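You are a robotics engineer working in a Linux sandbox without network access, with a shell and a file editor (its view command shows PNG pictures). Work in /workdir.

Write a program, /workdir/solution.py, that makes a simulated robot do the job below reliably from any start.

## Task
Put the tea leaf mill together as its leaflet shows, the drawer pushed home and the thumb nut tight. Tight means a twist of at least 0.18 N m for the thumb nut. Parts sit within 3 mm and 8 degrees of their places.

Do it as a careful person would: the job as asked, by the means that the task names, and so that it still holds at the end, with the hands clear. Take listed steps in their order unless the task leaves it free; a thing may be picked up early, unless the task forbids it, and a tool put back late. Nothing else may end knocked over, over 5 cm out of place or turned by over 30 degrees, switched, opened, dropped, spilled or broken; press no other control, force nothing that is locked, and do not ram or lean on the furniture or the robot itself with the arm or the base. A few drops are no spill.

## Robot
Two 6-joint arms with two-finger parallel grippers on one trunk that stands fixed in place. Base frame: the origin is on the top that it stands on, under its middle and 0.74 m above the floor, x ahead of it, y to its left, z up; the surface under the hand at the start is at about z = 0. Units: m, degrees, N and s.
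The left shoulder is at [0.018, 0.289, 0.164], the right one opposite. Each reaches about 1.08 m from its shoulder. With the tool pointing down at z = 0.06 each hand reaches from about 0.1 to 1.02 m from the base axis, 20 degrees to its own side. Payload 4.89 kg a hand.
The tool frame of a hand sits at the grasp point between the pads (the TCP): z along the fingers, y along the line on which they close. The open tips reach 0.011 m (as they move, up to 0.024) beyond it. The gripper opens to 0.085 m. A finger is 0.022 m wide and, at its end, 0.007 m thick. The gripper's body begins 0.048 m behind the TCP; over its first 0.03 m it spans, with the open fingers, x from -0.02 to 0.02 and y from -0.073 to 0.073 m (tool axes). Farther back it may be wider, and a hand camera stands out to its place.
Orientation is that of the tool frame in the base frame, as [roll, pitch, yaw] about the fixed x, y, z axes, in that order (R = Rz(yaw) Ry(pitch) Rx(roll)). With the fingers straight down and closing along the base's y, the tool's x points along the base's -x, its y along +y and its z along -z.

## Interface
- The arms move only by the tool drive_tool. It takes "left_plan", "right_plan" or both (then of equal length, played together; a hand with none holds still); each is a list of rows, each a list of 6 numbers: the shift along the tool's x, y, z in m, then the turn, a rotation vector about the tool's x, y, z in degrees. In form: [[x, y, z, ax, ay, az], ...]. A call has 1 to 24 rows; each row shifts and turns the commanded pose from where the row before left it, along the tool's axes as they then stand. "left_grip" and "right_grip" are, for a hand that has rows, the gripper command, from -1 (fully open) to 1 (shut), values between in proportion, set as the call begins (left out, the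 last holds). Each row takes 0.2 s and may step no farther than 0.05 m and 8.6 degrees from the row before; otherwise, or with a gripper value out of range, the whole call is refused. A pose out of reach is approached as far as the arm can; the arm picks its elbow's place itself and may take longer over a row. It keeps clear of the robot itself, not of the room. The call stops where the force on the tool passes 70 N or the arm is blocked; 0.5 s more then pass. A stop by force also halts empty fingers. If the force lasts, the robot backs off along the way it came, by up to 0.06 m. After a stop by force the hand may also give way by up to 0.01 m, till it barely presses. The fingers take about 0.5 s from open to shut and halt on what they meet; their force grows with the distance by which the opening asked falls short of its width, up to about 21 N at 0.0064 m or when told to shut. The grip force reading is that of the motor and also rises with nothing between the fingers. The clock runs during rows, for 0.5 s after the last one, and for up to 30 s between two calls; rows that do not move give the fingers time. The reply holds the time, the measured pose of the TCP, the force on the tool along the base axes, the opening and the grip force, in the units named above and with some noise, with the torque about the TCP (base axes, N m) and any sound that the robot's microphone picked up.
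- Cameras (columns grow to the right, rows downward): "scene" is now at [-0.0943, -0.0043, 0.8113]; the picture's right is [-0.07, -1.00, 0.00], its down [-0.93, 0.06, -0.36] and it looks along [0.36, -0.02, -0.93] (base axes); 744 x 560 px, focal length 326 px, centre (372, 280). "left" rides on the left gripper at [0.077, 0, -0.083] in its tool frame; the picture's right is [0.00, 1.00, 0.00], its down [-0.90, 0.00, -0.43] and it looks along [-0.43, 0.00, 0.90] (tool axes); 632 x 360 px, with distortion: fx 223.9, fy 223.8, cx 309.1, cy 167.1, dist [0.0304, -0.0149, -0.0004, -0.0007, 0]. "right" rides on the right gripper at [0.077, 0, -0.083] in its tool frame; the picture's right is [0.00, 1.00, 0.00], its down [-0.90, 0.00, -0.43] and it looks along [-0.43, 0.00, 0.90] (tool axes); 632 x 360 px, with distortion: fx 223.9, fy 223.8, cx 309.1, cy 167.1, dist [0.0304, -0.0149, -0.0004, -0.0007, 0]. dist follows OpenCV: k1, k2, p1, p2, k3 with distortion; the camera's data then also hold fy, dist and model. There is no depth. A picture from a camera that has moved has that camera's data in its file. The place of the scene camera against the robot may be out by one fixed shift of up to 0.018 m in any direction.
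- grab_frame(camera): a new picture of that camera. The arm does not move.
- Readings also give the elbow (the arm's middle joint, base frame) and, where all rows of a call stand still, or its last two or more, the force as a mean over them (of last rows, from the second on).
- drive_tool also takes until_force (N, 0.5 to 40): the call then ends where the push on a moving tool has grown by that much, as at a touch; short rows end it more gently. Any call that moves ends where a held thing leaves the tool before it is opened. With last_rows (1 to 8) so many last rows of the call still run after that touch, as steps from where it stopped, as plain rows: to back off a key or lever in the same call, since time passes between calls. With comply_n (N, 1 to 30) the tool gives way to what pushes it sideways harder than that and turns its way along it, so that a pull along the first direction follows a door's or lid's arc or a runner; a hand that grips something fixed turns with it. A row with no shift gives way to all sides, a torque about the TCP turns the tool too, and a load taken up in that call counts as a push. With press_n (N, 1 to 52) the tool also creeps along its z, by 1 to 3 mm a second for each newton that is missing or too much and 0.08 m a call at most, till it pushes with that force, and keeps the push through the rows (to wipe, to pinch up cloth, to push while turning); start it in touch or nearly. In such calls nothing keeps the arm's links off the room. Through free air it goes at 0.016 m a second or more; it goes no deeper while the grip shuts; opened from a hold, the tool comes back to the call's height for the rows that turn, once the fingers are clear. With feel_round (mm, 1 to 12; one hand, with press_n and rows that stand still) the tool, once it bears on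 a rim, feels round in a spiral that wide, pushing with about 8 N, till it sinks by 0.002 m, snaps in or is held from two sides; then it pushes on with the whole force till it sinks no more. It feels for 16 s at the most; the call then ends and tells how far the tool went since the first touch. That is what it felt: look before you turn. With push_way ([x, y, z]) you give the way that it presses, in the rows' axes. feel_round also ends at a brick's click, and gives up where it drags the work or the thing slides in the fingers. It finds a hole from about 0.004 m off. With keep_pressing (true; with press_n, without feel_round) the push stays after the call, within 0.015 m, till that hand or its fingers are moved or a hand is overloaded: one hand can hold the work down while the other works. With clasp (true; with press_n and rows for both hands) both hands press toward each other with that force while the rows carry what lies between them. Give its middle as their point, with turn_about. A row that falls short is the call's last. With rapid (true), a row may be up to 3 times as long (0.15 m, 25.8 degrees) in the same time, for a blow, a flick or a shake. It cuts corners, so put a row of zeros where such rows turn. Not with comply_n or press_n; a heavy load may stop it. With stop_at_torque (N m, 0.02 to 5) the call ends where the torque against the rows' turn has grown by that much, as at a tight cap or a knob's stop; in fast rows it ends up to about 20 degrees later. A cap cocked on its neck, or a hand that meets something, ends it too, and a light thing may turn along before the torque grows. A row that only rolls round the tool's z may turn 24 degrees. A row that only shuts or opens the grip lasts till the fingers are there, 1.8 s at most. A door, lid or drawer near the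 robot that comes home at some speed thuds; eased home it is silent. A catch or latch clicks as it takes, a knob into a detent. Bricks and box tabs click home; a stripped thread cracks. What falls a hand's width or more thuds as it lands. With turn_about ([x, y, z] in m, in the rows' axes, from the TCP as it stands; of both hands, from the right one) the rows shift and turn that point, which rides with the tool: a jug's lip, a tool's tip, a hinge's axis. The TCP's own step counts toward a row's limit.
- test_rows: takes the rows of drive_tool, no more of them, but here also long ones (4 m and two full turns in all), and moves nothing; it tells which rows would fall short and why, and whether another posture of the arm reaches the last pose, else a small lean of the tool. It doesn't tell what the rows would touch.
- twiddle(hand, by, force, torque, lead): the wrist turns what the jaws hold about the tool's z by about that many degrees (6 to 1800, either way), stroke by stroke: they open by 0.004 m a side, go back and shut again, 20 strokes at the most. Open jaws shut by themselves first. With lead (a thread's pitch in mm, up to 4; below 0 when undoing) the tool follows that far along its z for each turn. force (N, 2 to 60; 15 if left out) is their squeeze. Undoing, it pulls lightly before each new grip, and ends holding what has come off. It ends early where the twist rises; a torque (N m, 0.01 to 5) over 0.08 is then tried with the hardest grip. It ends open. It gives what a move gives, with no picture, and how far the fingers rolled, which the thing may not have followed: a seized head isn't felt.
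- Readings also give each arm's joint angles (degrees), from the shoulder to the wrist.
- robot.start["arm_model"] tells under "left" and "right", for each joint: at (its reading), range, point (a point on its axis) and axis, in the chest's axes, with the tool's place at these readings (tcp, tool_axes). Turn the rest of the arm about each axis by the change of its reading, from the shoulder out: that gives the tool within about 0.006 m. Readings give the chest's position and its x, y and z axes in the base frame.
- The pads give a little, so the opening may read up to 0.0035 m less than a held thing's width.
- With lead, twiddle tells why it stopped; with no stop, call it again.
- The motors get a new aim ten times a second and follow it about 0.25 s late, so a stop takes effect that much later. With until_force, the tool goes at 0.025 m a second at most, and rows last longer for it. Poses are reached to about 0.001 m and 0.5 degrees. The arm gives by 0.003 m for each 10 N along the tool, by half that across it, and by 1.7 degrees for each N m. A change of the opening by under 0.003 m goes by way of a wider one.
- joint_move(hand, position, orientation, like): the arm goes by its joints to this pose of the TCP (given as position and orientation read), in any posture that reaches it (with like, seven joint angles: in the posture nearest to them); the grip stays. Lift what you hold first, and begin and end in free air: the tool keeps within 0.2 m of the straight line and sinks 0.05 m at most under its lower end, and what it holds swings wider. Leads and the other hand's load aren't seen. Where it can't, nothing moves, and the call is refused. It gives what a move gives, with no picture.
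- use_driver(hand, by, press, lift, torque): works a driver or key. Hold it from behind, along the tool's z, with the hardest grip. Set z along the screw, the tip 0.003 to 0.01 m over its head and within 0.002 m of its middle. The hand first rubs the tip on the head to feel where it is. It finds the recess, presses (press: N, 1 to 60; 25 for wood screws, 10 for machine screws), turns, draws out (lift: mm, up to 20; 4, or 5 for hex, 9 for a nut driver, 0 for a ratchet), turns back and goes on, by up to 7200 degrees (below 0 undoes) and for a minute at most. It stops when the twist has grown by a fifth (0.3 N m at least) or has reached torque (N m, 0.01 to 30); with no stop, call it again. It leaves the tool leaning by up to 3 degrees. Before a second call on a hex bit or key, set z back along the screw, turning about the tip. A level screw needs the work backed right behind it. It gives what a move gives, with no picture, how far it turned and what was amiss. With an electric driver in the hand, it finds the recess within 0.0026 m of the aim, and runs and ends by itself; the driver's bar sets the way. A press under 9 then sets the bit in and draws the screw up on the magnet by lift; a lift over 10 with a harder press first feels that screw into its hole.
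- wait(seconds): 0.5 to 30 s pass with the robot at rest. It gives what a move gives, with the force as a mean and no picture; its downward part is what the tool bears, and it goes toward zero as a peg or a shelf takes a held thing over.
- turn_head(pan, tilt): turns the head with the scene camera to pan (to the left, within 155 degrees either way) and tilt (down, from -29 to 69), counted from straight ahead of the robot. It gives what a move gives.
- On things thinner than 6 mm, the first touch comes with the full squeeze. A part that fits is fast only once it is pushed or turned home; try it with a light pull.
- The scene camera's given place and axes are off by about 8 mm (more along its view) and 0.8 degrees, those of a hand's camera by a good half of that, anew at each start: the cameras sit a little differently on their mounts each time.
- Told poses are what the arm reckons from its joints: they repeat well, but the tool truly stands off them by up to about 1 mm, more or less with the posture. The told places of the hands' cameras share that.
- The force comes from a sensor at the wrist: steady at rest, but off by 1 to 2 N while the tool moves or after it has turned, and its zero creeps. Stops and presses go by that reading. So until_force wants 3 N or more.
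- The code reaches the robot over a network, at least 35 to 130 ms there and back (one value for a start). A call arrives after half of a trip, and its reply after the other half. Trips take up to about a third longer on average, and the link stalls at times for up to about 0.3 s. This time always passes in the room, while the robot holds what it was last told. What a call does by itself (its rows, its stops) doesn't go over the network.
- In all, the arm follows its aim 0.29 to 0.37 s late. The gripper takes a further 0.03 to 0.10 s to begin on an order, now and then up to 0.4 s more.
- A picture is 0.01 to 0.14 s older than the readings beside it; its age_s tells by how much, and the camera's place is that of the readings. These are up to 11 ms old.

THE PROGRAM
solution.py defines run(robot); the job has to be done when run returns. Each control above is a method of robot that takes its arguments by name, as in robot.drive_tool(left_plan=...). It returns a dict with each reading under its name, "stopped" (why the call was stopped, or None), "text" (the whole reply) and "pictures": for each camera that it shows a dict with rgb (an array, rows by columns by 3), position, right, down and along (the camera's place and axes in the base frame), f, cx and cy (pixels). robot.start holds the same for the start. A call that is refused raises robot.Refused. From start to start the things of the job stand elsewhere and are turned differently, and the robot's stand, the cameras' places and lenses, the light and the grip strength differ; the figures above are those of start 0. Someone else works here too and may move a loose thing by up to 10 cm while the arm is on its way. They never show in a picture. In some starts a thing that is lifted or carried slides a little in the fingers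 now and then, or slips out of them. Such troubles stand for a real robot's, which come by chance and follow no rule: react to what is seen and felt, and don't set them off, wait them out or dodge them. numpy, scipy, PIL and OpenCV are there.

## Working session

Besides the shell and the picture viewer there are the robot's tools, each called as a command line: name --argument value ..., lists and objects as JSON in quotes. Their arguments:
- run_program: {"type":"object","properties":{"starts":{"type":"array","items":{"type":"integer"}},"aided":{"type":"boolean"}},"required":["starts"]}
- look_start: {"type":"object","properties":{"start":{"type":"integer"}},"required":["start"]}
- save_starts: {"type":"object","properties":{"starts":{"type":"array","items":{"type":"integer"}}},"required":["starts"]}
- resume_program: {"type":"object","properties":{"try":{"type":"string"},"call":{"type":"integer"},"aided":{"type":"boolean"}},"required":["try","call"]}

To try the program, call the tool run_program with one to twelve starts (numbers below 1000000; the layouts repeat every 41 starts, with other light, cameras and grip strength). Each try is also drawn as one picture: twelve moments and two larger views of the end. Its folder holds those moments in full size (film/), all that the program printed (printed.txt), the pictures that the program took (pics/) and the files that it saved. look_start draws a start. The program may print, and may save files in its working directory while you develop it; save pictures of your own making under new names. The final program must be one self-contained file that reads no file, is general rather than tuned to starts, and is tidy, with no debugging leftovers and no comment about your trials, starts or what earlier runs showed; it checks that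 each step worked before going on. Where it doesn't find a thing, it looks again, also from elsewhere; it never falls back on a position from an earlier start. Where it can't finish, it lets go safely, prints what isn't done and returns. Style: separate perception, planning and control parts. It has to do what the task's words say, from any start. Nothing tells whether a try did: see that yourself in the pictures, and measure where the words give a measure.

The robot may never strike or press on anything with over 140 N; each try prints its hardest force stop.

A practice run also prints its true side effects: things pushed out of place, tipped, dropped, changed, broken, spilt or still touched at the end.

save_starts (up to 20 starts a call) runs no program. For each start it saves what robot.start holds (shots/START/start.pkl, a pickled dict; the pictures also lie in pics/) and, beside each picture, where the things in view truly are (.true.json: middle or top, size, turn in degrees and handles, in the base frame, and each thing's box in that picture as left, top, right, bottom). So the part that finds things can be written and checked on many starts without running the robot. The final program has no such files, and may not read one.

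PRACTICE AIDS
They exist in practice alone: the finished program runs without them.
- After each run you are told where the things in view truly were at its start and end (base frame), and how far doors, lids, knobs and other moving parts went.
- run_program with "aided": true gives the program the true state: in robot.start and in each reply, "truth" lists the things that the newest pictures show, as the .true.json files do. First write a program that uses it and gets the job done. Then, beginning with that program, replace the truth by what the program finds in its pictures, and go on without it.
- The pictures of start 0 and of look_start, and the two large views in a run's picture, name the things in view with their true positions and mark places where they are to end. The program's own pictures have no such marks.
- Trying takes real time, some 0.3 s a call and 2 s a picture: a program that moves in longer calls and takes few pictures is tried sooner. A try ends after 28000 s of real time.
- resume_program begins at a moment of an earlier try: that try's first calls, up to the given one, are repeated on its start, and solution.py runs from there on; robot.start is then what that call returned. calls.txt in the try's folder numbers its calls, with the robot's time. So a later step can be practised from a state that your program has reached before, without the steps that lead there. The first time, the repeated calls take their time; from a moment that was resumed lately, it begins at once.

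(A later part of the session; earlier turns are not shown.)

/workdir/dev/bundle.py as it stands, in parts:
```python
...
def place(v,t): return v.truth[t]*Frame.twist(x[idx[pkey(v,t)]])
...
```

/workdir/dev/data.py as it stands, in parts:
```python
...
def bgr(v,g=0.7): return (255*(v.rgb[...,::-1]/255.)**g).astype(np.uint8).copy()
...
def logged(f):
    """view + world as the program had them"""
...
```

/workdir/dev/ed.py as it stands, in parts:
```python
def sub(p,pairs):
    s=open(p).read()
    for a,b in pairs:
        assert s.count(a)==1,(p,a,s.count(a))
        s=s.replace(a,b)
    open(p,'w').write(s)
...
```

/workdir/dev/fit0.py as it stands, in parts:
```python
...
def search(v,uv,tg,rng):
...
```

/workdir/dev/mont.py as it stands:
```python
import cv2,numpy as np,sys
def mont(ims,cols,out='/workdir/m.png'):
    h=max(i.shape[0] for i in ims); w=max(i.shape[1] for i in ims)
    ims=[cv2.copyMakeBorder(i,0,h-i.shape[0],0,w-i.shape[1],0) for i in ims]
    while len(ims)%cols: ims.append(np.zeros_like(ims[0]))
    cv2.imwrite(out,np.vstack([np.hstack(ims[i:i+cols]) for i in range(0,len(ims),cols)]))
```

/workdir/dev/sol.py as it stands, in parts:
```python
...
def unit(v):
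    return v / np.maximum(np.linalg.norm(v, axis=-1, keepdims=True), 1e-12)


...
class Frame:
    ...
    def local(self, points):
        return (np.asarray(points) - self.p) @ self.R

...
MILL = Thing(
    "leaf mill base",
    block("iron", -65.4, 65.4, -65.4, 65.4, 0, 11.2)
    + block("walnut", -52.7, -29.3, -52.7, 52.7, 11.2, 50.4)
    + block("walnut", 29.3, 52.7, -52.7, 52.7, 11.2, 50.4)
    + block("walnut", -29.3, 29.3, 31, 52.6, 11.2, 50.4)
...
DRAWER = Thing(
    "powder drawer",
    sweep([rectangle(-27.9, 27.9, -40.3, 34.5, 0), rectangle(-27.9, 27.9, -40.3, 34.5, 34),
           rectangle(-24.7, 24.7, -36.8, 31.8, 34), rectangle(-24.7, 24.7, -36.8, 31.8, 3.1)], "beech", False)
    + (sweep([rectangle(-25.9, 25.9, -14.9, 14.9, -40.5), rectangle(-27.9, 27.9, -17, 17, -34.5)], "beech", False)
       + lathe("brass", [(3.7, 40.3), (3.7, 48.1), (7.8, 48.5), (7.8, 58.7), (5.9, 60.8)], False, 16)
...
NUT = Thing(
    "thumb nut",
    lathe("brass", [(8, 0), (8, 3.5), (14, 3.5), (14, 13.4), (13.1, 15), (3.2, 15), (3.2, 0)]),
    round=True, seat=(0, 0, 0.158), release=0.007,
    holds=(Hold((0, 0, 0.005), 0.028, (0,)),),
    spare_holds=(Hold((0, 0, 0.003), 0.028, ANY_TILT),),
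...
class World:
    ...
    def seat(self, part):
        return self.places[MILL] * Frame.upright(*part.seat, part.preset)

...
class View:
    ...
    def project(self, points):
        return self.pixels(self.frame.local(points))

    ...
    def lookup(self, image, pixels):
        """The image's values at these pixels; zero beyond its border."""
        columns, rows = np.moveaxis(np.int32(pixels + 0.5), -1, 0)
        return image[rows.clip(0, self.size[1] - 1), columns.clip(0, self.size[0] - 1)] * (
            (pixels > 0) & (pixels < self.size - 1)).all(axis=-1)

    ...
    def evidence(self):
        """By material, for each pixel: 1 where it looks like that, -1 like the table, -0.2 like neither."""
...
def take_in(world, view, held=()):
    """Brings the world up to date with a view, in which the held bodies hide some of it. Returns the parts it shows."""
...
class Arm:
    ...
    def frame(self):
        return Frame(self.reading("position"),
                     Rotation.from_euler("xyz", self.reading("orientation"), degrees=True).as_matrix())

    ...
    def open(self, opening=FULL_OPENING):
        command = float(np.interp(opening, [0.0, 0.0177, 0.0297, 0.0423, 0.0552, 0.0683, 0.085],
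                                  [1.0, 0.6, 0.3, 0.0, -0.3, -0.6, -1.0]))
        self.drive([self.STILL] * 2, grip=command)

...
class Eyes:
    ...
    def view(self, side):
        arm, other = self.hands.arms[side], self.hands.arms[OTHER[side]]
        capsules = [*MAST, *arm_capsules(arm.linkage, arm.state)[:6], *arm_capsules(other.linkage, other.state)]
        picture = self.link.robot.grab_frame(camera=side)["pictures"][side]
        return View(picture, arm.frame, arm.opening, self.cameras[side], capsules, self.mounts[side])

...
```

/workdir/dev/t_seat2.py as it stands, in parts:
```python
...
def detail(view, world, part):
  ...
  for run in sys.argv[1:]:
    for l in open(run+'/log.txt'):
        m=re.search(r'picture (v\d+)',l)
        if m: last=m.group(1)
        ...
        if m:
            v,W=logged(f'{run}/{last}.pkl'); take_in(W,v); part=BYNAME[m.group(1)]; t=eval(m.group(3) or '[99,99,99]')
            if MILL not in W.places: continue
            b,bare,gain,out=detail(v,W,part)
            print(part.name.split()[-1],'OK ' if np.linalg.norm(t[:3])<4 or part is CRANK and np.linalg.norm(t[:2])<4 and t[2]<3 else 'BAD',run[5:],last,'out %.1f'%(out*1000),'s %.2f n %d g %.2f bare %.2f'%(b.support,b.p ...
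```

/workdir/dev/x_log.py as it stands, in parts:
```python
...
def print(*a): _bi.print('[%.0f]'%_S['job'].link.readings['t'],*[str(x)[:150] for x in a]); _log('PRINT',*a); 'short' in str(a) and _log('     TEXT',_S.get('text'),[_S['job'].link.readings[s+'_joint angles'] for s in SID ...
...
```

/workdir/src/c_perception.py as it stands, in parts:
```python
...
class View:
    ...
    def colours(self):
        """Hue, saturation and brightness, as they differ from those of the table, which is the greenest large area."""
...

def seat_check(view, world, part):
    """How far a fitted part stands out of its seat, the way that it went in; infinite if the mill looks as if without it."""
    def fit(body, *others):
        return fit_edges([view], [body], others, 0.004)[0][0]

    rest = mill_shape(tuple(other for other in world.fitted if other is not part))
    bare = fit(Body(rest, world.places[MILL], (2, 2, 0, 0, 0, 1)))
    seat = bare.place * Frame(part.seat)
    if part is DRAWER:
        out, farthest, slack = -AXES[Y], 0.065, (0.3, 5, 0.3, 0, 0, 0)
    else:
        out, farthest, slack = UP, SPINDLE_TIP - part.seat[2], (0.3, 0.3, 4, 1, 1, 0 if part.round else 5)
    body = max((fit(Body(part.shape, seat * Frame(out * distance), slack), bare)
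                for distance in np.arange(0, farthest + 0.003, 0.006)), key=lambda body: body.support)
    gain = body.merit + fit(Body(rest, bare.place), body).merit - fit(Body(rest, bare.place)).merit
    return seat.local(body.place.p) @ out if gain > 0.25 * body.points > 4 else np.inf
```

```bash
cd /workdir; ls runs | tr '\n' ' ' | head -c 3000; echo; cat > dev/t_seat3.py <<'EOF'
"""colour of the drawer's front in logged seating views"""
from data import *
from t_seat2 import detail
import sys,re
ims=[]
for run in sys.argv[1:]:
    if not os.path.exists(run+'/log.txt'): continue
    for l in open(run+'/log.txt'):
        m=re.search(r'picture (v\d+)',l)
        if m: last=m.group(1)
        m=re.match(r'     seat: (powder drawer) out (\S+) (?:true (\[.*\]) tilt (\S+))?',l)
        if m:
            try: v,W=logged(f'{run}/{last}.pkl')
            except Exception as e: continue
            take_in(W,v); part=DRAWER; t=eval(m.group(3) or '[99,99,99]')
            if MILL not in W.places: continue
            b,bare,gain,out=detail(v,W,part)
            hue,sat,br=v.colours
            def patch(place,xs,y,zs):
                px=v.project(place([(x,y,z) for x in xs for z in zs])); ok=v.lookup(v.open,px)>0
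                return [np.median(v.lookup(im,px)[ok]) if ok.any() else np.nan for im in (hue,sat,br,v.evidence['beech'])]+[ok.mean()]
            f=patch(b.place,(-0.023,-0.02,-0.017,-0.014,0.014,0.017,0.02,0.023),-0.0405,np.linspace(0.006,0.022,5))
            s=patch(bare.place,(-0.046,-0.042,-0.038,0.038,0.042,0.046),-0.0527,np.linspace(0.02,0.036,5))
            sight=unit(v.frame.p-bare.place((0,-0.054,0.03)))@bare.place.R
            print('OK ' if np.linalg.norm(t[:3])<4 else 'BAD',run[5:],last,'out %.1f'%(out*1000),'s %.2f n %d g %.2f'%(b.support,b.points,gain/max(b.points,1)),'front',np.round(f,2).tolist(),'side',np.round(s,2).tolist(),'d %.2f'%(f[2]-s[2]),sight.round(2).tolist(),t[:3],flush=True)
EOF
cd /workdir; export OMP_NUM_THREADS=1; (python3 dev/t_seat3.py runs/037_* > /tmp/a.txt &  python3 dev/t_seat3.py runs/032_* runs/02* runs/019* > /tmp/b.txt; wait); cat /tmp/a.txt /tmp/b.txt
```

```text
002_start1 004_start0 005_start0 006_start0 007_start0 008_start2 009_start17 010_start17 010_start25 010_start32 011_start16 011_start17 012_start16 012_start17 013_start17 014_start1 014_start10 014_start12 014_start16 014_start18 014_start2 014_start28 014_start3 014_start4 014_start5 014_start7 014_start9 015_start9 016_start28 017_start0 017_start17 017_start25 018_start13 018_start17 018_start26 018_start8 019_start13 019_start26 019_start38 019_start8 020_start26 021_start26 022_start0 022_start13 022_start26 023_start8 024_start8 025_start8 026_start8 027_start8 028_start8 029_start8 030_start1 030_start10 030_start11 030_start12 030_start14 030_start2 030_start3 030_start4 030_start5 030_start6 030_start7 030_start9 031_start1 031_start5 032_start12 032_start13 032_start15 032_start16 032_start17 032_start18 032_start19 032_start2 032_start20 032_start21 032_start6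 032_start8 033_start19 034_start19 035_start19 036_start19 037_start19 037_start22 037_start23 037_start24 037_start25 037_start27 037_start28 037_start29 037_start34 037_start38 037_start6 037_start8 
OK  037_start19 v023 out -0.1 s 0.86 n 58 g 0.71 front [50.89, 0.45, -0.44, 1.0, 1.0] side [29.78, 0.54, -1.04, 0.16, 1.0] d 0.60 [-0.02, -0.48, 0.88] [1.1, 0.5, 0.0]
OK  037_start19 v066 out 0.8 s 0.85 n 52 g 0.73 front [49.13, 0.42, -0.37, 1.0, 1.0] side [25.61, 0.46, -0.85, -0.2, 1.0] d 0.49 [-0.02, -0.31, 0.95] [0.6, -0.3, 0.0]
OK  037_start22 v051 out -0.1 s 0.90 n 59 g 0.73 front [46.16, 0.44, -0.64, 1.0, 1.0] side [28.85, 0.55, -1.19, 0.05, 1.0] d 0.55 [0.02, -0.49, 0.87] [1.2, 0.6, 0.0]
OK  037_start23 v025 out 0.8 s 0.86 n 58 g 0.69 front [39.71, 0.39, -0.96, 1.0, 1.0] side [23.73, 0.49, -1.37, -0.2, 1.0] d 0.41 [-0.0, -0.49, 0.87] [-0.4, 0.3, 0.0]
OK  037_start23 v080 out 1.0 s 0.89 n 53 g 0.72 front [36.99, 0.37, -0.84, 1.0, 1.0] side [17.85, 0.41, -1.29, -0.2, 1.0] d 0.45 [-0.01, -0.3, 0.95] [-0.3, -0.1, 0.0]
OK  037_start24 v024 out 0.3 s 0.72 n 58 g 0.43 front [49.59, 0.43, -0.8, 1.0, 1.0] side [28.68, 0.51, -1.23, 0.01, 1.0] d 0.43 [0.02, -0.47, 0.88] [-1.4, -0.0, 0.0]
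OK  037_start24 v065 out 1.1 s 0.73 n 52 g 0.42 front [48.08, 0.38, -0.71, 1.0, 1.0] side [23.39, 0.39, -1.11, -0.2, 1.0] d 0.40 [0.02, -0.27, 0.96] [-0.6, 0.3, 0.0]
BAD 037_start25 v019 out -2.0 s 0.70 n 53 g 0.32 front [23.6, 0.66, -2.54, -0.2, 1.0] side [29.21, 0.53, -1.59, -0.2, 1.0] d -0.94 [0.0, -0.62, 0.79] [2.5, -98.1, -14.0]
BAD 037_start25 v068 out 4.3 s 0.71 n 73 g 0.37 front [1.91, 0.35, -0.95, -0.2, 1.0] side [22.37, 0.44, -1.08, -0.2, 1.0] d 0.13 [0.0, -0.29, 0.96] [18.4, -106.4, -14.0]
BAD 037_start25 v069 out 4.4 s 0.70 n 61 g 0.31 front [1.52, 0.33, -1.47, -0.2, 1.0] side [22.3, 0.39, -1.36, -0.2, 1.0] d -0.11 [0.42, -0.31, 0.85] [18.4, -106.4, -14.0]
BAD 037_start25 v070 out -0.8 s 0.62 n 40 g 0.42 front [39.18, 0.45, -0.53, 1.0, 1.0] side [17.1, 0.33, -0.76, -0.2, 1.0] d 0.24 [-0.28, -0.16, 0.95] [18.4, -106.4, -14.0]
BAD 037_start25 v071 out 21.4 s 0.54 n 124 g -0.15 front [-54.93, 0.16, -0.97, -0.2, 1.0] side [28.43, 0.55, -1.2, 0.0, 1.0] d 0.23 [-0.0, -0.49, 0.87] [24.0, -124.1, -14.0]
BAD 037_start25 v072 out 4.3 s 0.55 n 74 g 0.01 front [5.19, 0.38, -1.22, -0.2, 1.0] side [20.75, 0.41, -1.23, -0.2, 1.0] d 0.01 [0.43, -0.29, 0.86] [24.0, -124.1, -14.0]
BAD 037_start25 v073 out 4.2 s 0.60 n 75 g 0.07 front [6.39, 0.42, -0.99, -0.2, 1.0] side [21.5, 0.44, -1.1, -0.2, 1.0] d 0.11 [-0.42, -0.31, 0.85] [24.0, -124.1, -14.0]
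BAD 037_start25 v074 out 3.3 s 0.62 n 78 g 0.14 front [11.6, 0.48, -1.33, -0.2, 1.0] side [28.74, 0.55, -1.19, 0.04, 1.0] d -0.14 [0.0, -0.49, 0.87] [24.0, -124.1, -14.0]
BAD 037_start25 v075 out 4.3 s 0.64 n 75 g 0.04 front [4.73, 0.38, -1.24, -0.2, 1.0] side [22.08, 0.41, -1.25, -0.2, 1.0] d 0.01 [0.43, -0.29, 0.86] [24.0, -124.1, -14.0]
BAD 037_start25 v076 out 4.4 s 0.72 n 76 g 0.34 front [4.59, 0.42, -0.98, -0.2, 1.0] side [24.49, 0.43, -1.1, -0.2, 1.0] d 0.11 [-0.42, -0.31, 0.85] [24.0, -124.1, -14.0]
OK  037_start25 v108 out 0.5 s 0.88 n 56 g 0.73 front [49.35, 0.45, -0.58, 1.0, 1.0] side [29.3, 0.52, -1.13, 0.1, 1.0] d 0.56 [0.0, -0.49, 0.87] [0.3, -0.4, -0.0]
OK  037_start27 v021 out 0.6 s 0.83 n 59 g 0.61 front [43.94, 0.43, -0.77, 1.0, 1.0] side [29.03, 0.57, -1.36, -0.01, 1.0] d 0.60 [-0.0, -0.48, 0.88] [-0.8, 0.4, 0.0]
OK  037_start27 v067 out 1.0 s 0.81 n 53 g 0.53 front [44.18, 0.42, -0.69, 1.0, 1.0] side [20.73, 0.46, -1.18, -0.2, 1.0] d 0.50 [-0.01, -0.28, 0.96] [0.6, 0.4, 0.0]
OK  037_start28 v021 out 0.5 s 0.93 n 58 g 0.83 front [39.43, 0.41, -0.96, 1.0, 1.0] side [26.47, 0.54, -1.5, -0.2, 1.0] d 0.54 [0.0, -0.49, 0.87] [-0.3, -0.1, 0.0]
OK  037_start28 v065 out 0.8 s 0.98 n 54 g 0.78 front [40.9, 0.4, -0.85, 1.0, 1.0] side [23.59, 0.42, -1.26, -0.2, 1.0] d 0.41 [-0.0, -0.29, 0.96] [-1.3, 0.4, 0.0]
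OK  037_start29 v019 out -0.1 s 0.89 n 56 g 0.73 front [48.07, 0.45, -0.73, 1.0, 1.0] side [31.1, 0.62, -1.28, 0.23, 1.0] d 0.56 [-0.01, -0.49, 0.87] [-0.4, -0.3, 0.0]
OK  037_start29 v071 out -0.2 s 0.83 n 42 g 0.62 front [46.69, 0.42, -0.41, 1.0, 1.0] side [28.97, 0.56, -0.96, 0.07, 1.0] d 0.55 [-0.0, -0.51, 0.86] [-0.4, -0.3, 0.0]
OK  037_start34 v031 out 0.7 s 0.91 n 57 g 0.77 front [45.03, 0.41, -1.18, 1.0, 1.0] side [30.67, 0.46, -1.54, -0.18, 1.0] d 0.36 [0.01, -0.49, 0.87] [0.5, -0.4, 0.0]
OK  037_start34 v078 out 1.1 s 0.96 n 51 g 0.73 front [45.91, 0.39, -1.05, 1.0, 1.0] side [23.87, 0.37, -1.4, -0.2, 1.0] d 0.34 [0.01, -0.28, 0.96] [0.5, 0.3, 0.0]
OK  037_start38 v032 out 0.6 s 0.78 n 58 g 0.50 front [40.41, 0.41, -0.91, 1.0, 1.0] side [27.76, 0.53, -1.36, -0.11, 1.0] d 0.45 [-0.01, -0.5, 0.87] [1.4, -0.7, 0.0]
OK  037_start38 v070 out 1.0 s 0.81 n 54 g 0.52 front [39.84, 0.39, -0.89, 1.0, 1.0] side [21.33, 0.4, -1.2, -0.2, 1.0] d 0.31 [0.0, -0.29, 0.96] [0.6, 0.1, 0.0]
OK  037_start6 v026 out 0.9 s 0.97 n 58 g 0.86 front [40.8, 0.4, -0.99, 1.0, 1.0] side [26.71, 0.49, -1.66, -0.2, 1.0] d 0.66 [-0.02, -0.49, 0.87] [0.4, -0.1, 0.0]
OK  037_start6 v070 out 1.4 s 0.94 n 54 g 0.74 front [43.86, 0.38, -0.85, 1.0, 1.0] side [23.3, 0.41, -1.32, -0.2, 1.0] d 0.46 [-0.01, -0.29, 0.96] [0.4, -0.1, 0.0]
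OK  037_start8 v016 out -0.2 s 0.92 n 59 g 0.81 front [49.92, 0.47, -0.42, 1.0, 1.0] side [32.19, 0.6, -1.01, 0.46, 1.0] d 0.59 [-0.0, -0.5, 0.86] [-0.3, 0.1, 0.0]
OK  037_start8 v075 out 0.6 s 0.80 n 54 g 0.48 front [48.7, 0.46, -0.46, 1.0, 1.0] side [29.98, 0.54, -1.02, 0.19, 1.0] d 0.56 [-0.01, -0.3, 0.95] [-0.1, 0.1, 0.0]
OK  032_start12 v019 out 0.5 s 0.95 n 57 g 0.82 front [55.46, 0.47, -0.85, 0.75, 1.0] side [33.14, 0.52, -1.4, 0.29, 1.0] d 0.56 [0.0, -0.48, 0.88] [-1.1, -0.1, 0.0]
OK  032_start12 v066 out 0.5 s 0.89 n 53 g 0.75 front [52.83, 0.43, -0.86, 1.0, 1.0] side [28.91, 0.46, -1.33, 0.02, 1.0] d 0.47 [-0.01, -0.28, 0.96] [-0.7, -0.7, 0.0]
OK  032_start13 v026 out 0.1 s 0.83 n 59 g 0.61 front [51.75, 0.44, -0.49, 1.0, 1.0] side [29.45, 0.53, -1.07, 0.12, 1.0] d 0.58 [-0.01, -0.49, 0.87] [1.1, 0.3, 0.0]
OK  032_start13 v087 out 0.4 s 0.75 n 51 g 0.49 front [49.82, 0.42, -0.64, 1.0, 1.0] side [24.61, 0.43, -1.06, -0.2, 1.0] d 0.41 [-0.0, -0.27, 0.96] [0.8, 0.4, 0.0]
OK  032_start15 v035 out 0.9 s 0.84 n 58 g 0.74 front [50.11, 0.42, -1.52, -0.07, 1.0] side [33.9, 0.42, -1.73, -0.2, 1.0] d 0.21 [0.0, -0.5, 0.87] [-0.3, -0.9, 0.0]
OK  032_start15 v090 out 1.2 s 0.83 n 54 g 0.69 front [42.77, 0.36, -1.26, 1.0, 1.0] side [26.5, 0.33, -1.52, -0.2, 1.0] d 0.26 [-0.02, -0.29, 0.96] [-1.0, -0.4, 0.0]
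OK  032_start16 v024 out 1.0 s 0.87 n 61 g 0.64 front [48.56, 0.43, -1.24, 1.0, 1.0] side [30.29, 0.5, -1.53, -0.2, 1.0] d 0.29 [0.01, -0.47, 0.88] [-0.3, 0.5, 0.0]
OK  032_start16 v067 out 0.8 s 0.76 n 55 g 0.42 front [43.79, 0.37, -1.05, 1.0, 1.0] side [24.48, 0.39, -1.35, -0.2, 1.0] d 0.30 [0.01, -0.26, 0.96] [-0.3, -0.5, 0.0]
OK  032_start17 v017 out -0.1 s 0.95 n 56 g 0.87 front [46.81, 0.45, -0.56, 1.0, 1.0] side [31.01, 0.61, -1.2, 0.26, 1.0] d 0.65 [0.0, -0.49, 0.87] [-1.0, 0.5, 0.0]
OK  032_start17 v064 out 0.3 s 0.90 n 51 g 0.78 front [45.26, 0.44, -0.46, 1.0, 1.0] side [26.22, 0.53, -1.07, -0.2, 1.0] d 0.61 [0.0, -0.29, 0.96] [-0.4, -0.3, 0.0]
OK  032_start18 v030 out -0.2 s 0.96 n 57 g 0.89 front [53.53, 0.45, -0.57, 0.98, 1.0] side [32.49, 0.5, -1.19, 0.43, 1.0] d 0.62 [-0.01, -0.49, 0.87] [0.3, -0.1, 0.0]
OK  032_start18 v073 out 1.5 s 0.80 n 55 g 0.56 front [52.84, 0.43, -0.73, 1.0, 1.0] side [27.02, 0.43, -1.1, -0.18, 1.0] d 0.37 [-0.0, -0.28, 0.96] [-0.3, -0.4, -0.0]
OK  032_start2 v020 out 0.5 s 0.79 n 56 g 0.52 front [51.79, 0.45, -0.72, 1.0, 1.0] side [34.02, 0.57, -1.27, 0.61, 1.0] d 0.55 [-0.0, -0.48, 0.88] [-0.8, -0.7, 0.0]
OK  032_start2 v062 out 1.5 s 0.69 n 52 g 0.40 front [49.39, 0.42, -0.75, 1.0, 1.0] side [27.09, 0.48, -1.13, -0.17, 1.0] d 0.38 [-0.01, -0.28, 0.96] [0.1, -0.4, 0.0]
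OK  032_start20 v020 out -0.0 s 0.90 n 59 g 0.75 front [52.33, 0.46, -0.42, 1.0, 1.0] side [30.55, 0.54, -1.01, 0.26, 1.0] d 0.60 [-0.0, -0.49, 0.87] [1.6, -0.8, 0.0]
OK  032_start20 v058 out 0.4 s 0.83 n 52 g 0.62 front [49.15, 0.44, -0.41, 1.0, 1.0] side [27.0, 0.48, -0.99, -0.17, 1.0] d 0.58 [-0.01, -0.3, 0.96] [0.3, -0.1, 0.0]
OK  032_start21 v031 out -0.4 s 0.91 n 56 g 0.79 front [49.44, 0.45, -0.43, 1.0, 1.0] side [31.01, 0.59, -1.07, 0.32, 1.0] d 0.63 [-0.02, -0.49, 0.87] [-0.3, 0.7, 0.0]
OK  032_start21 v073 out 0.6 s 0.84 n 51 g 0.63 front [48.53, 0.43, -0.47, 1.0, 1.0] side [25.9, 0.49, -0.98, -0.2, 1.0] d 0.51 [-0.01, -0.28, 0.96] [-1.1, 0.0, 0.0]
OK  032_start6 v019 out 0.7 s 0.86 n 57 g 0.63 front [42.42, 0.41, -1.02, 1.0, 1.0] side [27.86, 0.51, -1.62, -0.2, 1.0] d 0.60 [-0.01, -0.49, 0.87] [-0.1, -0.1, 0.0]
OK  032_start8 v026 out -0.1 s 0.95 n 58 g 0.86 front [49.66, 0.46, -0.4, 1.0, 1.0] side [31.76, 0.59, -1.02, 0.41, 1.0] d 0.62 [-0.0, -0.5, 0.87] [-0.1, 0.1, 0.0]
```

```bash
cd /workdir; cat dev/ed.py; cat > /tmp/e.py <<'EOF'
import sys; sys.path.insert(0,'dev')
from ed import *
sub('src/c_perception.py',[
('''def seat_check(view, world, part):
''','''def drawer_shows(view, mill, drawer):
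    """Whether the drawer's front is yellower than the wood beside it, which the empty slot is not."""
    def hue(place, xs, y, zs):
        points = [(side * x, y, z) for side in (-1, 1) for x in np.linspace(*xs, 4) for z in np.linspace(*zs, 5)]
        return np.median(view.lookup(view.colours[0], view.project(place(points))))

    return hue(drawer, (0.014, 0.023), -0.0405, (0.006, 0.022)) > hue(mill, (0.038, 0.046), -0.0527, (0.02, 0.036)) + 5


def seat_check(view, world, part):
'''),
('''    return seat.local(body.place.p) @ out if gain > 0.25 * body.points > 4 else np.inf
''','''    there = gain > 0.25 * body.points > 4 and (part is not DRAWER or drawer_shows(view, bare.place, body.place))
    return seat.local(body.place.p) @ out if there else np.inf
''')])
EOF
python3 /tmp/e.py; python3 dev/build.py; export OMP_NUM_THREADS=1; (python3 dev/t_seat2.py runs/037_* > /tmp/a.txt &  python3 dev/t_seat2.py runs/032_* runs/03[01]* > /tmp/b.txt 2>&1; wait); cat /tmp/a.txt /tmp/b.txt | grep -v '^drawer' | sort -k1,2 -k10,10 | awk '{k=$1" "$2; n[k]++; if($2=="BAD" || $12<0.45) print} END{for(k in n) print k,n[k]}'
```

```text
def sub(p,pairs):
    s=open(p).read()
    for a,b in pairs:
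        assert s.count(a)==1,(p,a,s.count(a))
        s=s.replace(a,b)
    open(p,'w').write(s)
def cut(p,a,b,new):
    s=open(p).read(); i=s.index(a); j=s.index(b,i) if b else len(s); open(p,'w').write(s[:i]+new+s[j:])
crank OK  037_start25 v060 out 2.9 s 0.68 n 169 g 0.41 bare 0.77 [2.1, 1.0, -9.0]
hopper BAD 031_start5 v055 out 3.4 s 0.30 n 145 g -0.91 bare 0.88 [-93.5, -21.2, -92.0]
hopper BAD 031_start5 v045 out 11.7 s 0.30 n 151 g -0.77 bare 0.90 [-93.5, -21.2, -92.0]
hopper BAD 031_start5 v034 out 11.9 s 0.31 n 154 g -0.79 bare 0.88 [-93.5, -21.2, -92.0]
hopper BAD 031_start5 v054 out 14.2 s 0.30 n 177 g -0.80 bare 0.80 [-93.5, -21.2, -92.0]
hopper BAD 031_start5 v044 out 13.2 s 0.32 n 180 g -0.76 bare 0.78 [-93.5, -21.2, -92.0]
hopper BAD 031_start5 v033 out 12.2 s 0.28 n 185 g -0.84 bare 0.80 [-93.5, -21.2, -92.0]
hopper BAD 031_start5 v032 out 90.4 s 0.26 n 50 g -0.96 bare 0.88 [-93.5, -21.2, -92.0]
hopper BAD 031_start5 v043 out 86.3 s 0.29 n 51 g -0.80 bare 0.88 [-93.5, -21.2, -92.0]
hopper BAD 031_start5 v053 out 89.9 s 0.27 n 51 g -0.75 bare 0.88 [-93.5, -21.2, -92.0]
nut BAD 032_start13 v073 out -0.4 s 0.53 n 64 g -0.19 bare 0.78 [33.6, -121.6, -158.0]
nut BAD 032_start13 v072 out 4.2 s 0.38 n 65 g -0.58 bare 0.79 [33.6, -121.6, -158.0]
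nut BAD 032_start13 v071 out 10.1 s 0.30 n 66 g -0.80 bare 0.75 [33.6, -121.6, -158.0]
ring OK  032_start15 v047 out 0.3 s 0.70 n 104 g 0.19 bare 0.86 [0.3, -2.0, -1.0]
ring OK  032_start15 v048 out 4.6 s 0.73 n 124 g 0.40 bare 0.84 [0.3, -2.0, -1.0]
ring OK  032_start12 v031 out 5.0 s 0.68 n 128 g 0.38 bare 0.86 [-0.6, -2.2, -1.0]
hopper BAD 9
hopper OK 22
cone OK 22
lid OK 22
nut BAD 3
crank OK 21
ring OK 27
nut OK 25
```

```bash
cd /workdir; for s in 8 23 28 29 38 19 6 24 27 34; do echo == $s; cat runs/037_start$s/printed.txt | head -20; done; cat dev/lg.py
```

```text
== 8
[174] Setback: stopped in row 10 (right hand): the held thing left the tool; the commanded pose is now the measured one
[248] Setback: the fingers missed the burr ring
[269] Setback: the burr ring has moved
[640] end; calls 354 pictures 75 real 1355 s cpu 71 s
== 23
[370] Setback: stopped in row 11 (right hand): the held thing left the tool; the commanded pose is now the measured one
[409] Setback: the mill crank cannot be reached where it seems to be
[679] end; calls 382 pictures 80 real 1431 s cpu 92 s
== 28
[90] Setback: the powder drawer has moved
[430] Setback: the thumb nut is not where it was
[649] end; calls 365 pictures 65 real 1286 s cpu 86 s
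== 29
[462] Setback: stopped in row 1 (left hand): the held thing left the tool; the commanded pose is now the measured one
[794] end; calls 406 pictures 71 real 1645 s cpu 96 s
== 38
[107] Setback: stopped in row 7 (right hand): the held thing left the tool; the commanded pose is now the measured one
[180] Setback: the powder drawer has moved
[764] end; calls 372 pictures 70 real 1641 s cpu 71 s
== 19
[596] end; calls 327 pictures 66 real 1325 s cpu 79 s
== 6
[130] Setback: the part met something on its way to the mill
[141] Setback: the part met something on its way to the mill
[726] end; calls 387 pictures 70 real 1595 s cpu 68 s
== 24
[606] end; calls 334 pictures 65 real 1331 s cpu 72 s
== 27
[683] end; calls 341 pictures 67 real 1490 s cpu 69 s
== 34
[106] Setback: the leaf mill base has moved
[826] end; calls 413 pictures 78 real 1752 s cpu 120 s
import sys,re
# lg.py run from_t to_t [width]: compact log
f,a,b=sys.argv[1],float(sys.argv[2]),float(sys.argv[3]); w=int(sys.argv[4]) if len(sys.argv)>4 else 200; t=0
keep=sys.argv[5].split(',') if len(sys.argv)>5 else None
for l in open('runs/%s/log.txt'%f):
    m=re.match(r'  #\d+ t([\d.]+)',l)
    if m: t=float(m.group(1))
    if a<=t<=b:
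        l=re.sub(r' M \[[^]]*\]','',l.rstrip()).replace('drive_tool ','').replace('right_','').replace('left_','').replace(', ',' ').replace(' ; missing []','').replace("'","").replace('the commanded pose is now the measured one','')
        if keep and 'shown:' in l: l='     shown: '+' | '.join(x for x in l[12:].split(' | ') if x.split()[0:1] and x.split()[0] in keep)+(' ;'+l.split(';')[-1] if 'missing' in l else '')
        l=re.sub(r'seen-vs-used \[[^]]*\] ','',l); l=re.sub(r'stopped in row (\d+) \(\w+ hand\): ',r'STOP\1 ',l).replace('the force on the tool changed by as much as was asked','force').replace('until_force','uf')
        if 'picture' in l: print(l.split()[2],end=' '); continue
        print(l.strip()[:w])
```

```bash
cd /workdir; python3 dev/lg.py 037_start8 165 285 220 ring; echo ======; python3 dev/lg.py 037_start6 110 150 220 base,drawer
```

```text
#96 t166.4 r 8 rows {uf: 5.0} [376.6 201.2 74.6 -15.0 -32.1] F [0.1 0.2 -0.2] o 0.0721
v024 shown: ring c0.99 s0.80 v1.0 e[0.3 -0.1]
#98 t169.7 r 11 rows {uf: 5.0} [353.7 208.8 31.5 -15.1 -32.1] F [-0.1 0.1 0.2] o 0.0721
#99 t171.2 r 3 rows {grip: 1.0} [353.7 208.8 31.6 -15.1 -32.1] F [0.1 0.3 0.3] o 0.0476
v025 load: FIRST s0.77 slip [0.0 0.6 0.8] true-used [-0.4 0.3 -0.7] tilt 0/1
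shown:
#102 t174.4 r 12 rows  [387.8 198.6 170.0 -15.0 -31.6] F [-0.1 -0.1 -0.1] o 0.0 STOP10 the held thing left the tool;  {STOP10 the held thing left the tool; }
PRINT Setback: STOP10 the held thing left the tool;
#103 t177.6 r 12 rows {uf: 12} [388.1 198.6 224.6 -15.0 -31.5] F [-0.4 0.2 -0.3] o 0.0
>> seek burr ring
#105 t180.3 l 7 rows  [558.2 327.8 448.7 6.8 11.3] F [-0.9 1.4 0.8] o 0.0851
#107 t182.1 l 5 rows  [679.9 285.6 449.9 0.2 -0.3] F [-0.2 0.7 -1.3] o 0.0851
#109 t184.2 r 6 rows  [343.5 198.5 256.6 -0.1 1.0] F [-1.1 -0.1 -1.2] o 0.0
v026 shown: ring c0.76 s0.91 v1.0 e[-0.5 -1.0]
>> inspect burr ring
#112 t188.1 r 10 rows  [366.5 167.8 224.7 62.7 26.3] F [-2.9 -0.4 -1.6] o 0.0
v027 shown: ring c0.83 s0.91 v1.0 e[0.5 -0.1]
#114 t193.9 r 24 rows {uf: 5.0} [366.3 166.8 110.9 62.6 26.2] F [0.0 -0.1 0.3] o 0.0
v028 shown: ring c0.84 s0.92 v1.0 e[0.5 0.7]
#117 t196.1 r 6 rows  [367.8 167.8 225.4 62.2 25.9] F [-0.1 -0.1 -0.1] o 0.0
#119 t199.5 r 12 rows  [412.4 178.7 224.6 142.4 26.1] F [-0.6 0.4 0.8] o 0.0
v029 shown: ring c0.80 s0.83 v1.0 e[0.2 0.3]
#121 t205.4 r 24 rows {uf: 5.0} [413.3 178.0 110.8 142.3 26.1] F [-0.1 0.1 0.3] o 0.0
v030 shown: ring c0.70 s0.81 v1.0 e[-0.5 0.5]
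#124 t207.7 r 6 rows  [413.1 178.9 225.0 142.3 26.0] F [0.2 0.3 -0.2] o 0.0
#126 t210.5 l 8 rows  [423.1 378.7 448.8 15.0 0.2] F [-0.7 1.2 0.2] o 0.0851
#128 t215.5 r 21 rows  [349.6 211.5 225.2 -17.3 26.1] F [2.8 -0.8 -1.0] o 0.0
v031 shown: ring c0.58 s0.90 v1.0 e[-0.3 -0.5]
#130 t221.6 r 24 rows {uf: 5.0} [349.6 211.0 109.8 -17.7 26.0] F [-0.1 -0.2 0.4] o 0.0
v032 shown: ring c0.53 s0.87 v1.0 e[0.6 -0.3]
#133 t223.8 r 6 rows  [349.5 210.9 225.1 -17.6 26.1] F [-0.2 0.2 -0.3] o 0.0
ATTITUDE (ring [384.2 200.1 0.0 0.0 0.0 -0.8]) true [0.384 0.2 0.01] tilt 0 yaw 106.0
>> take right [390.0 199.0 32.0 -15.0 -32.0] score 0.015 ring
#135 t228.4 r 9 rows  [425.7 189.7 224.7 -15.0 -31.9] F [0.9 0.1 1.9] o 0.0
#136 t229.9 r 2 rows {grip: -0.69} [425.4 189.7 225.2 -14.9 -32.0] F [0.8 0.6 1.9] o 0.0721
v033 shown: ring c0.88 s0.82 v1.0 e[-2.0 -0.8]
#138 t236.1 r 24 rows {uf: 5.0} [424.3 187.1 106.1 -14.9 -32.0] F [0.3 -0.2 -0.1] o 0.0721
#139 t238.5 r 8 rows {uf: 5.0} [413.1 190.7 74.5 -15.0 -32.1] F [0.2 -0.1 0.4] o 0.0721
v034 shown: ring c1.00 s0.80 v1.0 e[-0.0 -0.3]
#141 t241.8 r 11 rows {uf: 5.0} [390.1 198.1 31.9 -15.0 -32.0] F [-0.2 0.4 1.8] o 0.0724
#142 t243.5 r 3 rows {grip: 1.0} [389.8 198.0 31.8 -14.9 -32.0] F [-0.1 -0.2 -0.4] o 0.0
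#143 t245.0 r 2 rows {grip: -0.69} [389.8 198.0 31.8 -14.9 -31.9] F [-0.2 0.0 -0.6] o 0.0721
#144 t248.0 r 11 rows {uf: 12} [414.3 191.5 72.7 -14.9 -31.9] F [0.0 0.1 0.4] o 0.0721
PRINT Setback: the fingers missed the burr ring
#145 t253.5 r 24 rows {uf: 12} [414.5 190.7 191.2 -15.0 -31.9] F [0.1 0.0 -0.1] o 0.0721
#146 t255.9 r 8 rows {uf: 12} [414.7 191.3 224.9 -14.9 -31.9] F [-0.2 0.0 -0.2] o 0.0721
>> inspect burr ring
#148 t259.7 r 14 rows  [367.2 168.1 225.7 62.4 25.9] F [-3.0 -0.5 -1.4] o 0.0721
v035 shown: ring c0.95 s0.69 v0.6 e[0.5 -1.6]
#150 t265.8 r 24 rows {uf: 5.0} [367.1 167.6 113.0 62.4 25.8] F [-0.4 0.0 0.3] o 0.0721
#151 t266.7 r 1 rows {uf: 5.0} [367.5 168.7 109.8 62.4 25.9] F [0.3 -0.4 -0.4] o 0.0721
v036 shown: ring c0.86 s0.87 v1.0 e[0.6 0.0]
#154 t269.0 r 6 rows  [367.3 167.1 225.2 62.4 26.3] F [-0.2 -0.1 -0.3] o 0.0721
PRINT Setback: the burr ring has moved
>> inspect burr ring
#156 t270.6 r 3 rows  [346.5 103.2 225.8 61.3 26.0] F [0.3 0.3 -0.4] o 0.0721
v037 shown: ring c0.86 s0.88 v1.0 e[1.0 -0.4]
#158 t276.4 r 24 rows {uf: 5.0} [346.3 103.5 112.6 61.3 25.9] F [-0.5 0.0 0.2] o 0.0721
#159 t277.3 r 1 rows {uf: 5.0} [346.3 103.3 110.2 61.3 25.9] F [0.3 -0.2 -0.1] o 0.0721
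v038 shown: ring c0.86 s0.92 v1.0 e[0.9 0.3]
#162 t279.6 r 6 rows  [346.6 103.4 225.0 61.3 26.0] F [0.1 -0.1 -0.2] o 0.0721
#164 t282.7 r 11 rows  [392.0 112.6 224.9 141.5 26.3] F [-1.0 0.3 0.1] o 0.0721
v039 shown: ring c0.79 s0.77 v1.0 e[0.3 0.1]
======
#74 t111.1 r 15 rows  [680.7 -284.6 450.1 0.1 -0.2] F [0.3 -1.2 -0.7] o 0.0564
#76 t113.8 l 10 rows  [680.6 285.8 450.5 -0.4 -0.2] F [0.0 0.3 0.5] o 0.0852
#78 t119.3 r 24 rows  [367.8 161.2 233.5 63.4 -40.0] F [-0.7 -0.9 0.4] o 0.0564
#80 t120.4 r 2 rows  [355.7 180.9 224.5 66.4 -42.3] F [-1.1 -1.3 0.8] o 0.0564
v015 load:  s0.70 slip [-1.3 -4.2 -1.8] true-used [-0.9 -3.2 -0.5] tilt 7/2
shown:
#82 t126.6 r 24 rows {uf: 5.0} [355.3 182.4 112.2 66.0 -43.7] F [-0.9 -0.1 -0.8] o 0.0564
#83 t130.1 r 14 rows {uf: 5.0} [356.6 182.0 54.0 66.0 -43.7] F [0.7 0.3 -0.5] o 0.0564 STOP14 force; the commanded pose now lies on the rows line as far along as the tool got {STOP14 "force; the commanded pose now lies o
PRINT Setback: the part met something on its way to the mill
#84 t135.6 r 24 rows {uf: 12} [356.2 182.3 172.6 66.1 -44.0] F [-0.4 0.0 -1.0] o 0.0564
#85 t138.1 r 9 rows {uf: 12} [356.4 182.2 213.4 66.1 -43.6] F [0.5 0.3 -0.3] o 0.0564
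>> slide_in right [337.0 140.0 39.0 66.0 -44.0] score 0.001 drawer
#87 t139.3 r 2 rows  [355.2 181.4 225.3 66.1 -43.5] F [0.2 0.1 0.0] o 0.0564
v016 load:  s0.71 slip [-2.1 -6.9 -7.3] true-used [-1.2 -1.8 0.6] tilt 12/6
shown: base c0.75 s0.86 v0.2 e[0.2 0.5] y-0.1
#89 t140.9 r 24 rows {uf: 5.0} [355.4 181.0 225.3 66.2 -45.0] F [-0.5 -0.6 0.2] o 0.0564
PRINT Setback: the part met something on its way to the mill
#90 t142.8 r 6 rows {uf: 12} [355.3 181.1 199.9 66.1 -45.0] F [0.0 0.1 -0.5] o 0.0564
>> park right drawer
#92 t144.7 r 5 rows  [341.2 107.9 230.8 61.0 -50.2] F [0.4 0.8 -1.0] o 0.0564
#94 t147.0 r 8 rows  [243.6 -20.6 268.5 57.2 -50.2] F [0.6 1.2 -1.0] o 0.0564
#96 t149.6 r 9 rows  [186.3 -70.1 224.8 0.9 -49.3] F [2.4 2.0 -2.4] o 0.0564
v017 load:  s0.75 slip [-2.1 -6.9 -7.3] true-used [-2.5 -0.5 0.5] tilt 6/0
shown:
```

```bash
cd /workdir; python3 dev/lg.py 037_start23 362 440 240 crank; echo ======; python3 dev/lg.py 037_start28 415 450 220 nut
```

```text
#209 t365.2 r 12 rows {uf: 5.0} [152.2 91.2 38.2 -45.4 0.0] F [-0.4 0.0 -0.5] o 0.0452
#210 t366.7 r 3 rows {grip: 1.0} [152.2 91.3 38.3 -45.3 -0.0] F [-0.1 0.0 -0.4] o 0.022
v053 load: FIRST s0.74 slip [0.0 0.0 0.0] true-used [-0.5 0.2 0.5] tilt 0/0
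shown:
#213 t370.2 r 11 rows  [151.6 93.0 218.8 -44.8 0.1] F [-0.6 -0.7 -0.8] o 0.0 STOP11 the held thing left the tool;  {heard: thud STOP11 the held thing left the tool; }
PRINT Setback: STOP11 the held thing left the tool;
>> seek mill crank
#215 t373.3 l 11 rows  [679.9 286.3 449.7 0.1 0.1] F [-1.7 0.4 1.3] o 0.0851
#217 t375.4 r 7 rows  [106.4 93.0 256.6 -0.1 0.9] F [0.0 3.0 -3.1] o 0.0
v054 shown: crank c0.94 s0.93 v0.9 e[0.7 -0.3] y0.3
>> inspect mill crank
#220 t379.9 r 5 rows  [82.8 13.8 249.1 27.1 -10.3] F [-0.1 4.5 -4.3] o 0.0
#222 t382.8 r 11 rows  [56.3 -42.5 224.2 90.2 26.1] F [0.7 8.9 -6.1] o 0.0
v055 shown:
#224 t388.0 r 14 rows {uf: 5.0} [57.6 -42.1 161.7 90.6 26.1] F [0.1 0.5 0.2] o 0.0
v056 shown:
#227 t391.8 r 4 rows  [56.7 -41.9 223.8 90.6 26.0] F [0.2 -0.4 -0.8] o 0.0
#229 t395.0 r 11 rows  [133.8 23.4 224.6 170.4 26.2] F [-1.3 1.4 -2.4] o 0.0
v057 shown: crank c0.60 s0.88 v0.7 e[0.5 -0.1] y0.3
#231 t398.8 r 14 rows {uf: 5.0} [134.4 23.4 160.6 170.4 25.8] F [0.2 0.4 0.1] o 0.0
v058 shown: crank c0.57 s0.88 v0.6 e[0.3 -0.0] y0.7
#234 t400.6 r 4 rows  [134.5 23.1 224.8 170.3 26.2] F [-0.3 0.4 -1.4] o 0.0
#236 t404.7 r 16 rows  [-30.3 -67.5 225.1 50.6 26.1] F [1.9 -3.8 3.3] o 0.0
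v059 shown:
#238 t407.2 r 3 rows {uf: 5.0} [-29.2 -67.8 217.4 50.2 26.1] F [-0.2 0.3 -0.4] o 0.0
v060 shown:
#241 t409.4 r 2 rows  [-30.0 -66.8 225.0 50.7 26.1] F [-1.3 0.0 -0.8] o 0.0
ATTITUDE (crank [56.0 36.6 0.0 0.0 0.0 142.7]) true [0.027 0.059 0.018] tilt 0 yaw 142.0
PRINT Setback: the mill crank cannot be reached where it seems to be
>> seek mill crank
#243 t413.5 r 6 rows  [1.1 -93.6 214.3 37.3 -9.3] F [-2.5 -1.2 -0.5] o 0.0
#245 t415.2 r 5 rows  [78.7 -17.4 225.8 12.0 -23.7] F [-2.6 -3.2 0.6] o 0.0
#247 t416.8 r 4 rows  [65.3 36.7 259.7 0.3 -11.1] F [-1.5 -3.9 1.0] o 0.0
v061 shown: crank c0.93 s0.90 v0.7 e[0.3 0.4] y0.3
>> take right [-1.0 88.0 40.0 90.0 -32.0] score -0.003 crank
#250 t421.3 l 9 rows  [543.5 544.3 499.9 29.9 -0.3] F [-1.5 0.3 0.9] o 0.0851
#252 t424.3 r 11 rows  [-21.3 125.9 215.3 71.0 -25.5] F [-1.1 0.1 -1.7] o 0.0
#254 t425.9 r 4 rows  [-1.2 125.7 225.7 89.8 -31.8] F [-1.6 0.9 -3.5] o 0.0
#255 t427.4 r 2 rows {grip: -0.06} [-1.2 125.7 225.7 89.8 -31.8] F [-0.9 0.8 -3.4] o 0.0452
v062 shown: crank c0.88 s0.96 v0.9 e[0.3 0.3] y0.5
#257 t433.3 r 24 rows {uf: 5.0} [-1.1 124.1 110.1 90.3 -31.9] F [0.3 -0.1 0.4] o 0.0452
#258 t435.7 r 8 rows {uf: 5.0} [-2.4 115.0 82.8 90.0 -32.2] F [0.7 0.2 0.9] o 0.0452
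v063 shown: crank c0.83 s0.96 v0.9 e[0.6 1.3] y0.5
#260 t439.1 r 12 rows {uf: 5.0} [-0.8 88.0 40.0 90.0 -32.2] F [-1.0 -0.2 0.3] o 0.0452
======
#241 t423.9 r 10 rows  [530.8 6.7 451.2 29.9 -0.2] F [2.0 -0.4 0.1] o 0.0364
#243 t425.7 l 5 rows  [242.2 -113.2 228.1 -63.5 0.0] F [2.5 3.1 2.7] o 0.0852
#245 t427.5 l 5 rows  [282.0 -243.8 189.1 -61.2 -5.7] F [2.3 3.0 2.2] o 0.0852
#247 t429.1 l 4 rows  [276.0 -326.9 140.4 -59.7 0.2] F [2.2 3.0 2.7] o 0.0852
#248 t430.4 l 2 rows {grip: -0.23} [276.1 -326.8 140.4 -59.7 0.2] F [2.2 3.1 2.5] o 0.0524
v056 shown:
PRINT Setback: the thumb nut is not where it was
>> seek thumb nut
#251 t435.7 l 12 rows  [308.3 34.6 320.7 -32.8 -0.1] F [1.1 1.5 1.2] o 0.0524
#253 t438.1 l 8 rows  [486.2 207.8 325.4 -32.8 -0.0] F [0.8 1.7 1.4] o 0.0524
#255 t440.5 l 8 rows  [679.7 287.0 449.3 0.2 -0.2] F [-0.4 0.5 -0.5] o 0.0524
#257 t444.3 r 15 rows  [299.3 -501.4 485.5 -19.5 0.2] F [-0.3 0.7 -0.1] o 0.0364
#259 t448.2 r 15 rows  [-25.5 -775.9 451.9 -125.2 0.4] F [-3.1 1.6 -1.0] o 0.0364
```

```bash
cd /workdir; python3 dev/lg.py 037_start28 80 100 220 drawer,nut; python3 dev/lg.py 037_start28 450 500 220 nut; cat > /tmp/v.py <<'EOF'
import sys; sys.path.insert(0,'dev')
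from data import *
v,W=logged('runs/037_start28/v056.pkl')
print(v.raw.get(NUT), W.places[NUT].p, v.project(W.places[NUT].p), v.frame.p)
im=bgr(v); im[~v.open]//=2
cv2.circle(im,tuple(np.int32(v.project(W.places[NUT].p))),25,(0,0,255),1)
cv2.imwrite('m.png',cv2.resize(im,None,fx=1.5,fy=1.5))
EOF
rm -f m.png; python3 /tmp/v.py
```

```text
#54 t85.4 r 24 rows {uf: 5.0} [218.8 68.9 104.6 181.2 -32.2] F [0.7 0.3 -0.3] o 0.0796
#55 t87.9 r 9 rows {uf: 5.0} [228.7 69.6 73.4 181.1 -32.2] F [-0.2 0.3 -0.3] o 0.0796
v013 shown: drawer c0.89 s0.73 v1.0 e[-2.7 0.3] y0.3
#57 t90.0 r 3 rows {uf: 12} [225.2 69.4 78.7 181.1 -32.2] F [-0.4 -0.4 0.0] o 0.0796
PRINT Setback: the powder drawer has moved
#58 t95.5 r 24 rows {uf: 12} [226.4 69.2 195.0 180.7 -31.7] F [0.9 -0.2 -0.4] o 0.0796
#59 t97.7 r 7 rows {uf: 12} [225.0 69.3 225.8 181.2 -32.4] F [-0.1 0.5 0.1] o 0.0796
>> take right [278.0 134.0 31.0 174.0 -32.0] score 0.015 drawer
#61 t99.4 r 3 rows  [241.1 137.8 223.9 174.8 -32.2] F [-0.8 0.1 0.0] o 0.0796
#261 t453.0 l 20 rows  [230.0 -6.6 241.4 -150.0 0.0] F [5.3 4.9 5.3] o 0.0524
#263 t455.8 l 10 rows  [123.3 -326.8 281.7 -180.1 -39.1] F [3.9 4.8 5.8] o 0.0524
v057 shown:  ; missing [nut]
#266 t460.2 l 5 rows  [130.6 -214.7 227.4 -170.9 -33.8] F [3.9 4.5 5.8] o 0.0524
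#268 t464.8 l 19 rows  [605.0 250.2 398.4 -32.6 1.1] F [1.3 1.6 1.4] o 0.0524
#270 t466.8 l 6 rows  [679.7 286.1 450.4 0.1 -0.2] F [-0.4 0.4 -0.5] o 0.0524
#272 t471.4 l 18 rows  [400.7 -281.9 221.5 19.9 -38.7] F [0.2 1.0 -1.0] o 0.0524
v058 shown: nut c0.97 s0.94 v1.0 e[-0.3 0.2]
>> take left [275.0 -328.0 29.0 15.0 0.0] score -0.005 nut
#275 t477.3 l 18 rows  [677.8 286.9 451.4 0.4 0.1] F [-0.6 0.6 -0.1] o 0.0524
#277 t481.1 r 15 rows  [341.9 -454.5 265.0 -120.9 -0.1] F [-3.4 1.7 -0.1] o 0.0364
#279 t485.9 r 20 rows  [529.1 6.3 449.1 30.2 -0.2] F [1.8 -0.9 1.2] o 0.0364
#281 t488.3 l 8 rows  [485.9 207.5 326.8 5.6 -0.1] F [-0.5 1.1 -0.1] o 0.0524
#283 t490.6 l 8 rows  [307.2 36.2 320.5 5.6 -0.1] F [-0.6 1.1 -0.3] o 0.0524
#285 t494.0 l 12 rows  [276.1 -328.1 139.4 15.3 0.1] F [-0.8 0.6 -0.2] o 0.0524
#286 t495.0 l 2 rows {grip: -0.23} [276.1 -328.0 139.4 15.3 0.1] F [-1.2 0.4 -0.2] o 0.0524
v059 shown: nut c0.54 s0.90 v1.0 e[0.5 0.1]
{'name': 'thumb nut', 'centre': [0.275, -0.328, 0.008], 'size': [0.028, 0.028, 0.015], 'yaw': 160.0, 'tilt': 0, 'foot_top_z': [0.0, 0.015]} [ 0.276 -0.326  0.   ] [308.308 139.308] [ 0.238 -0.262  0.222]
```

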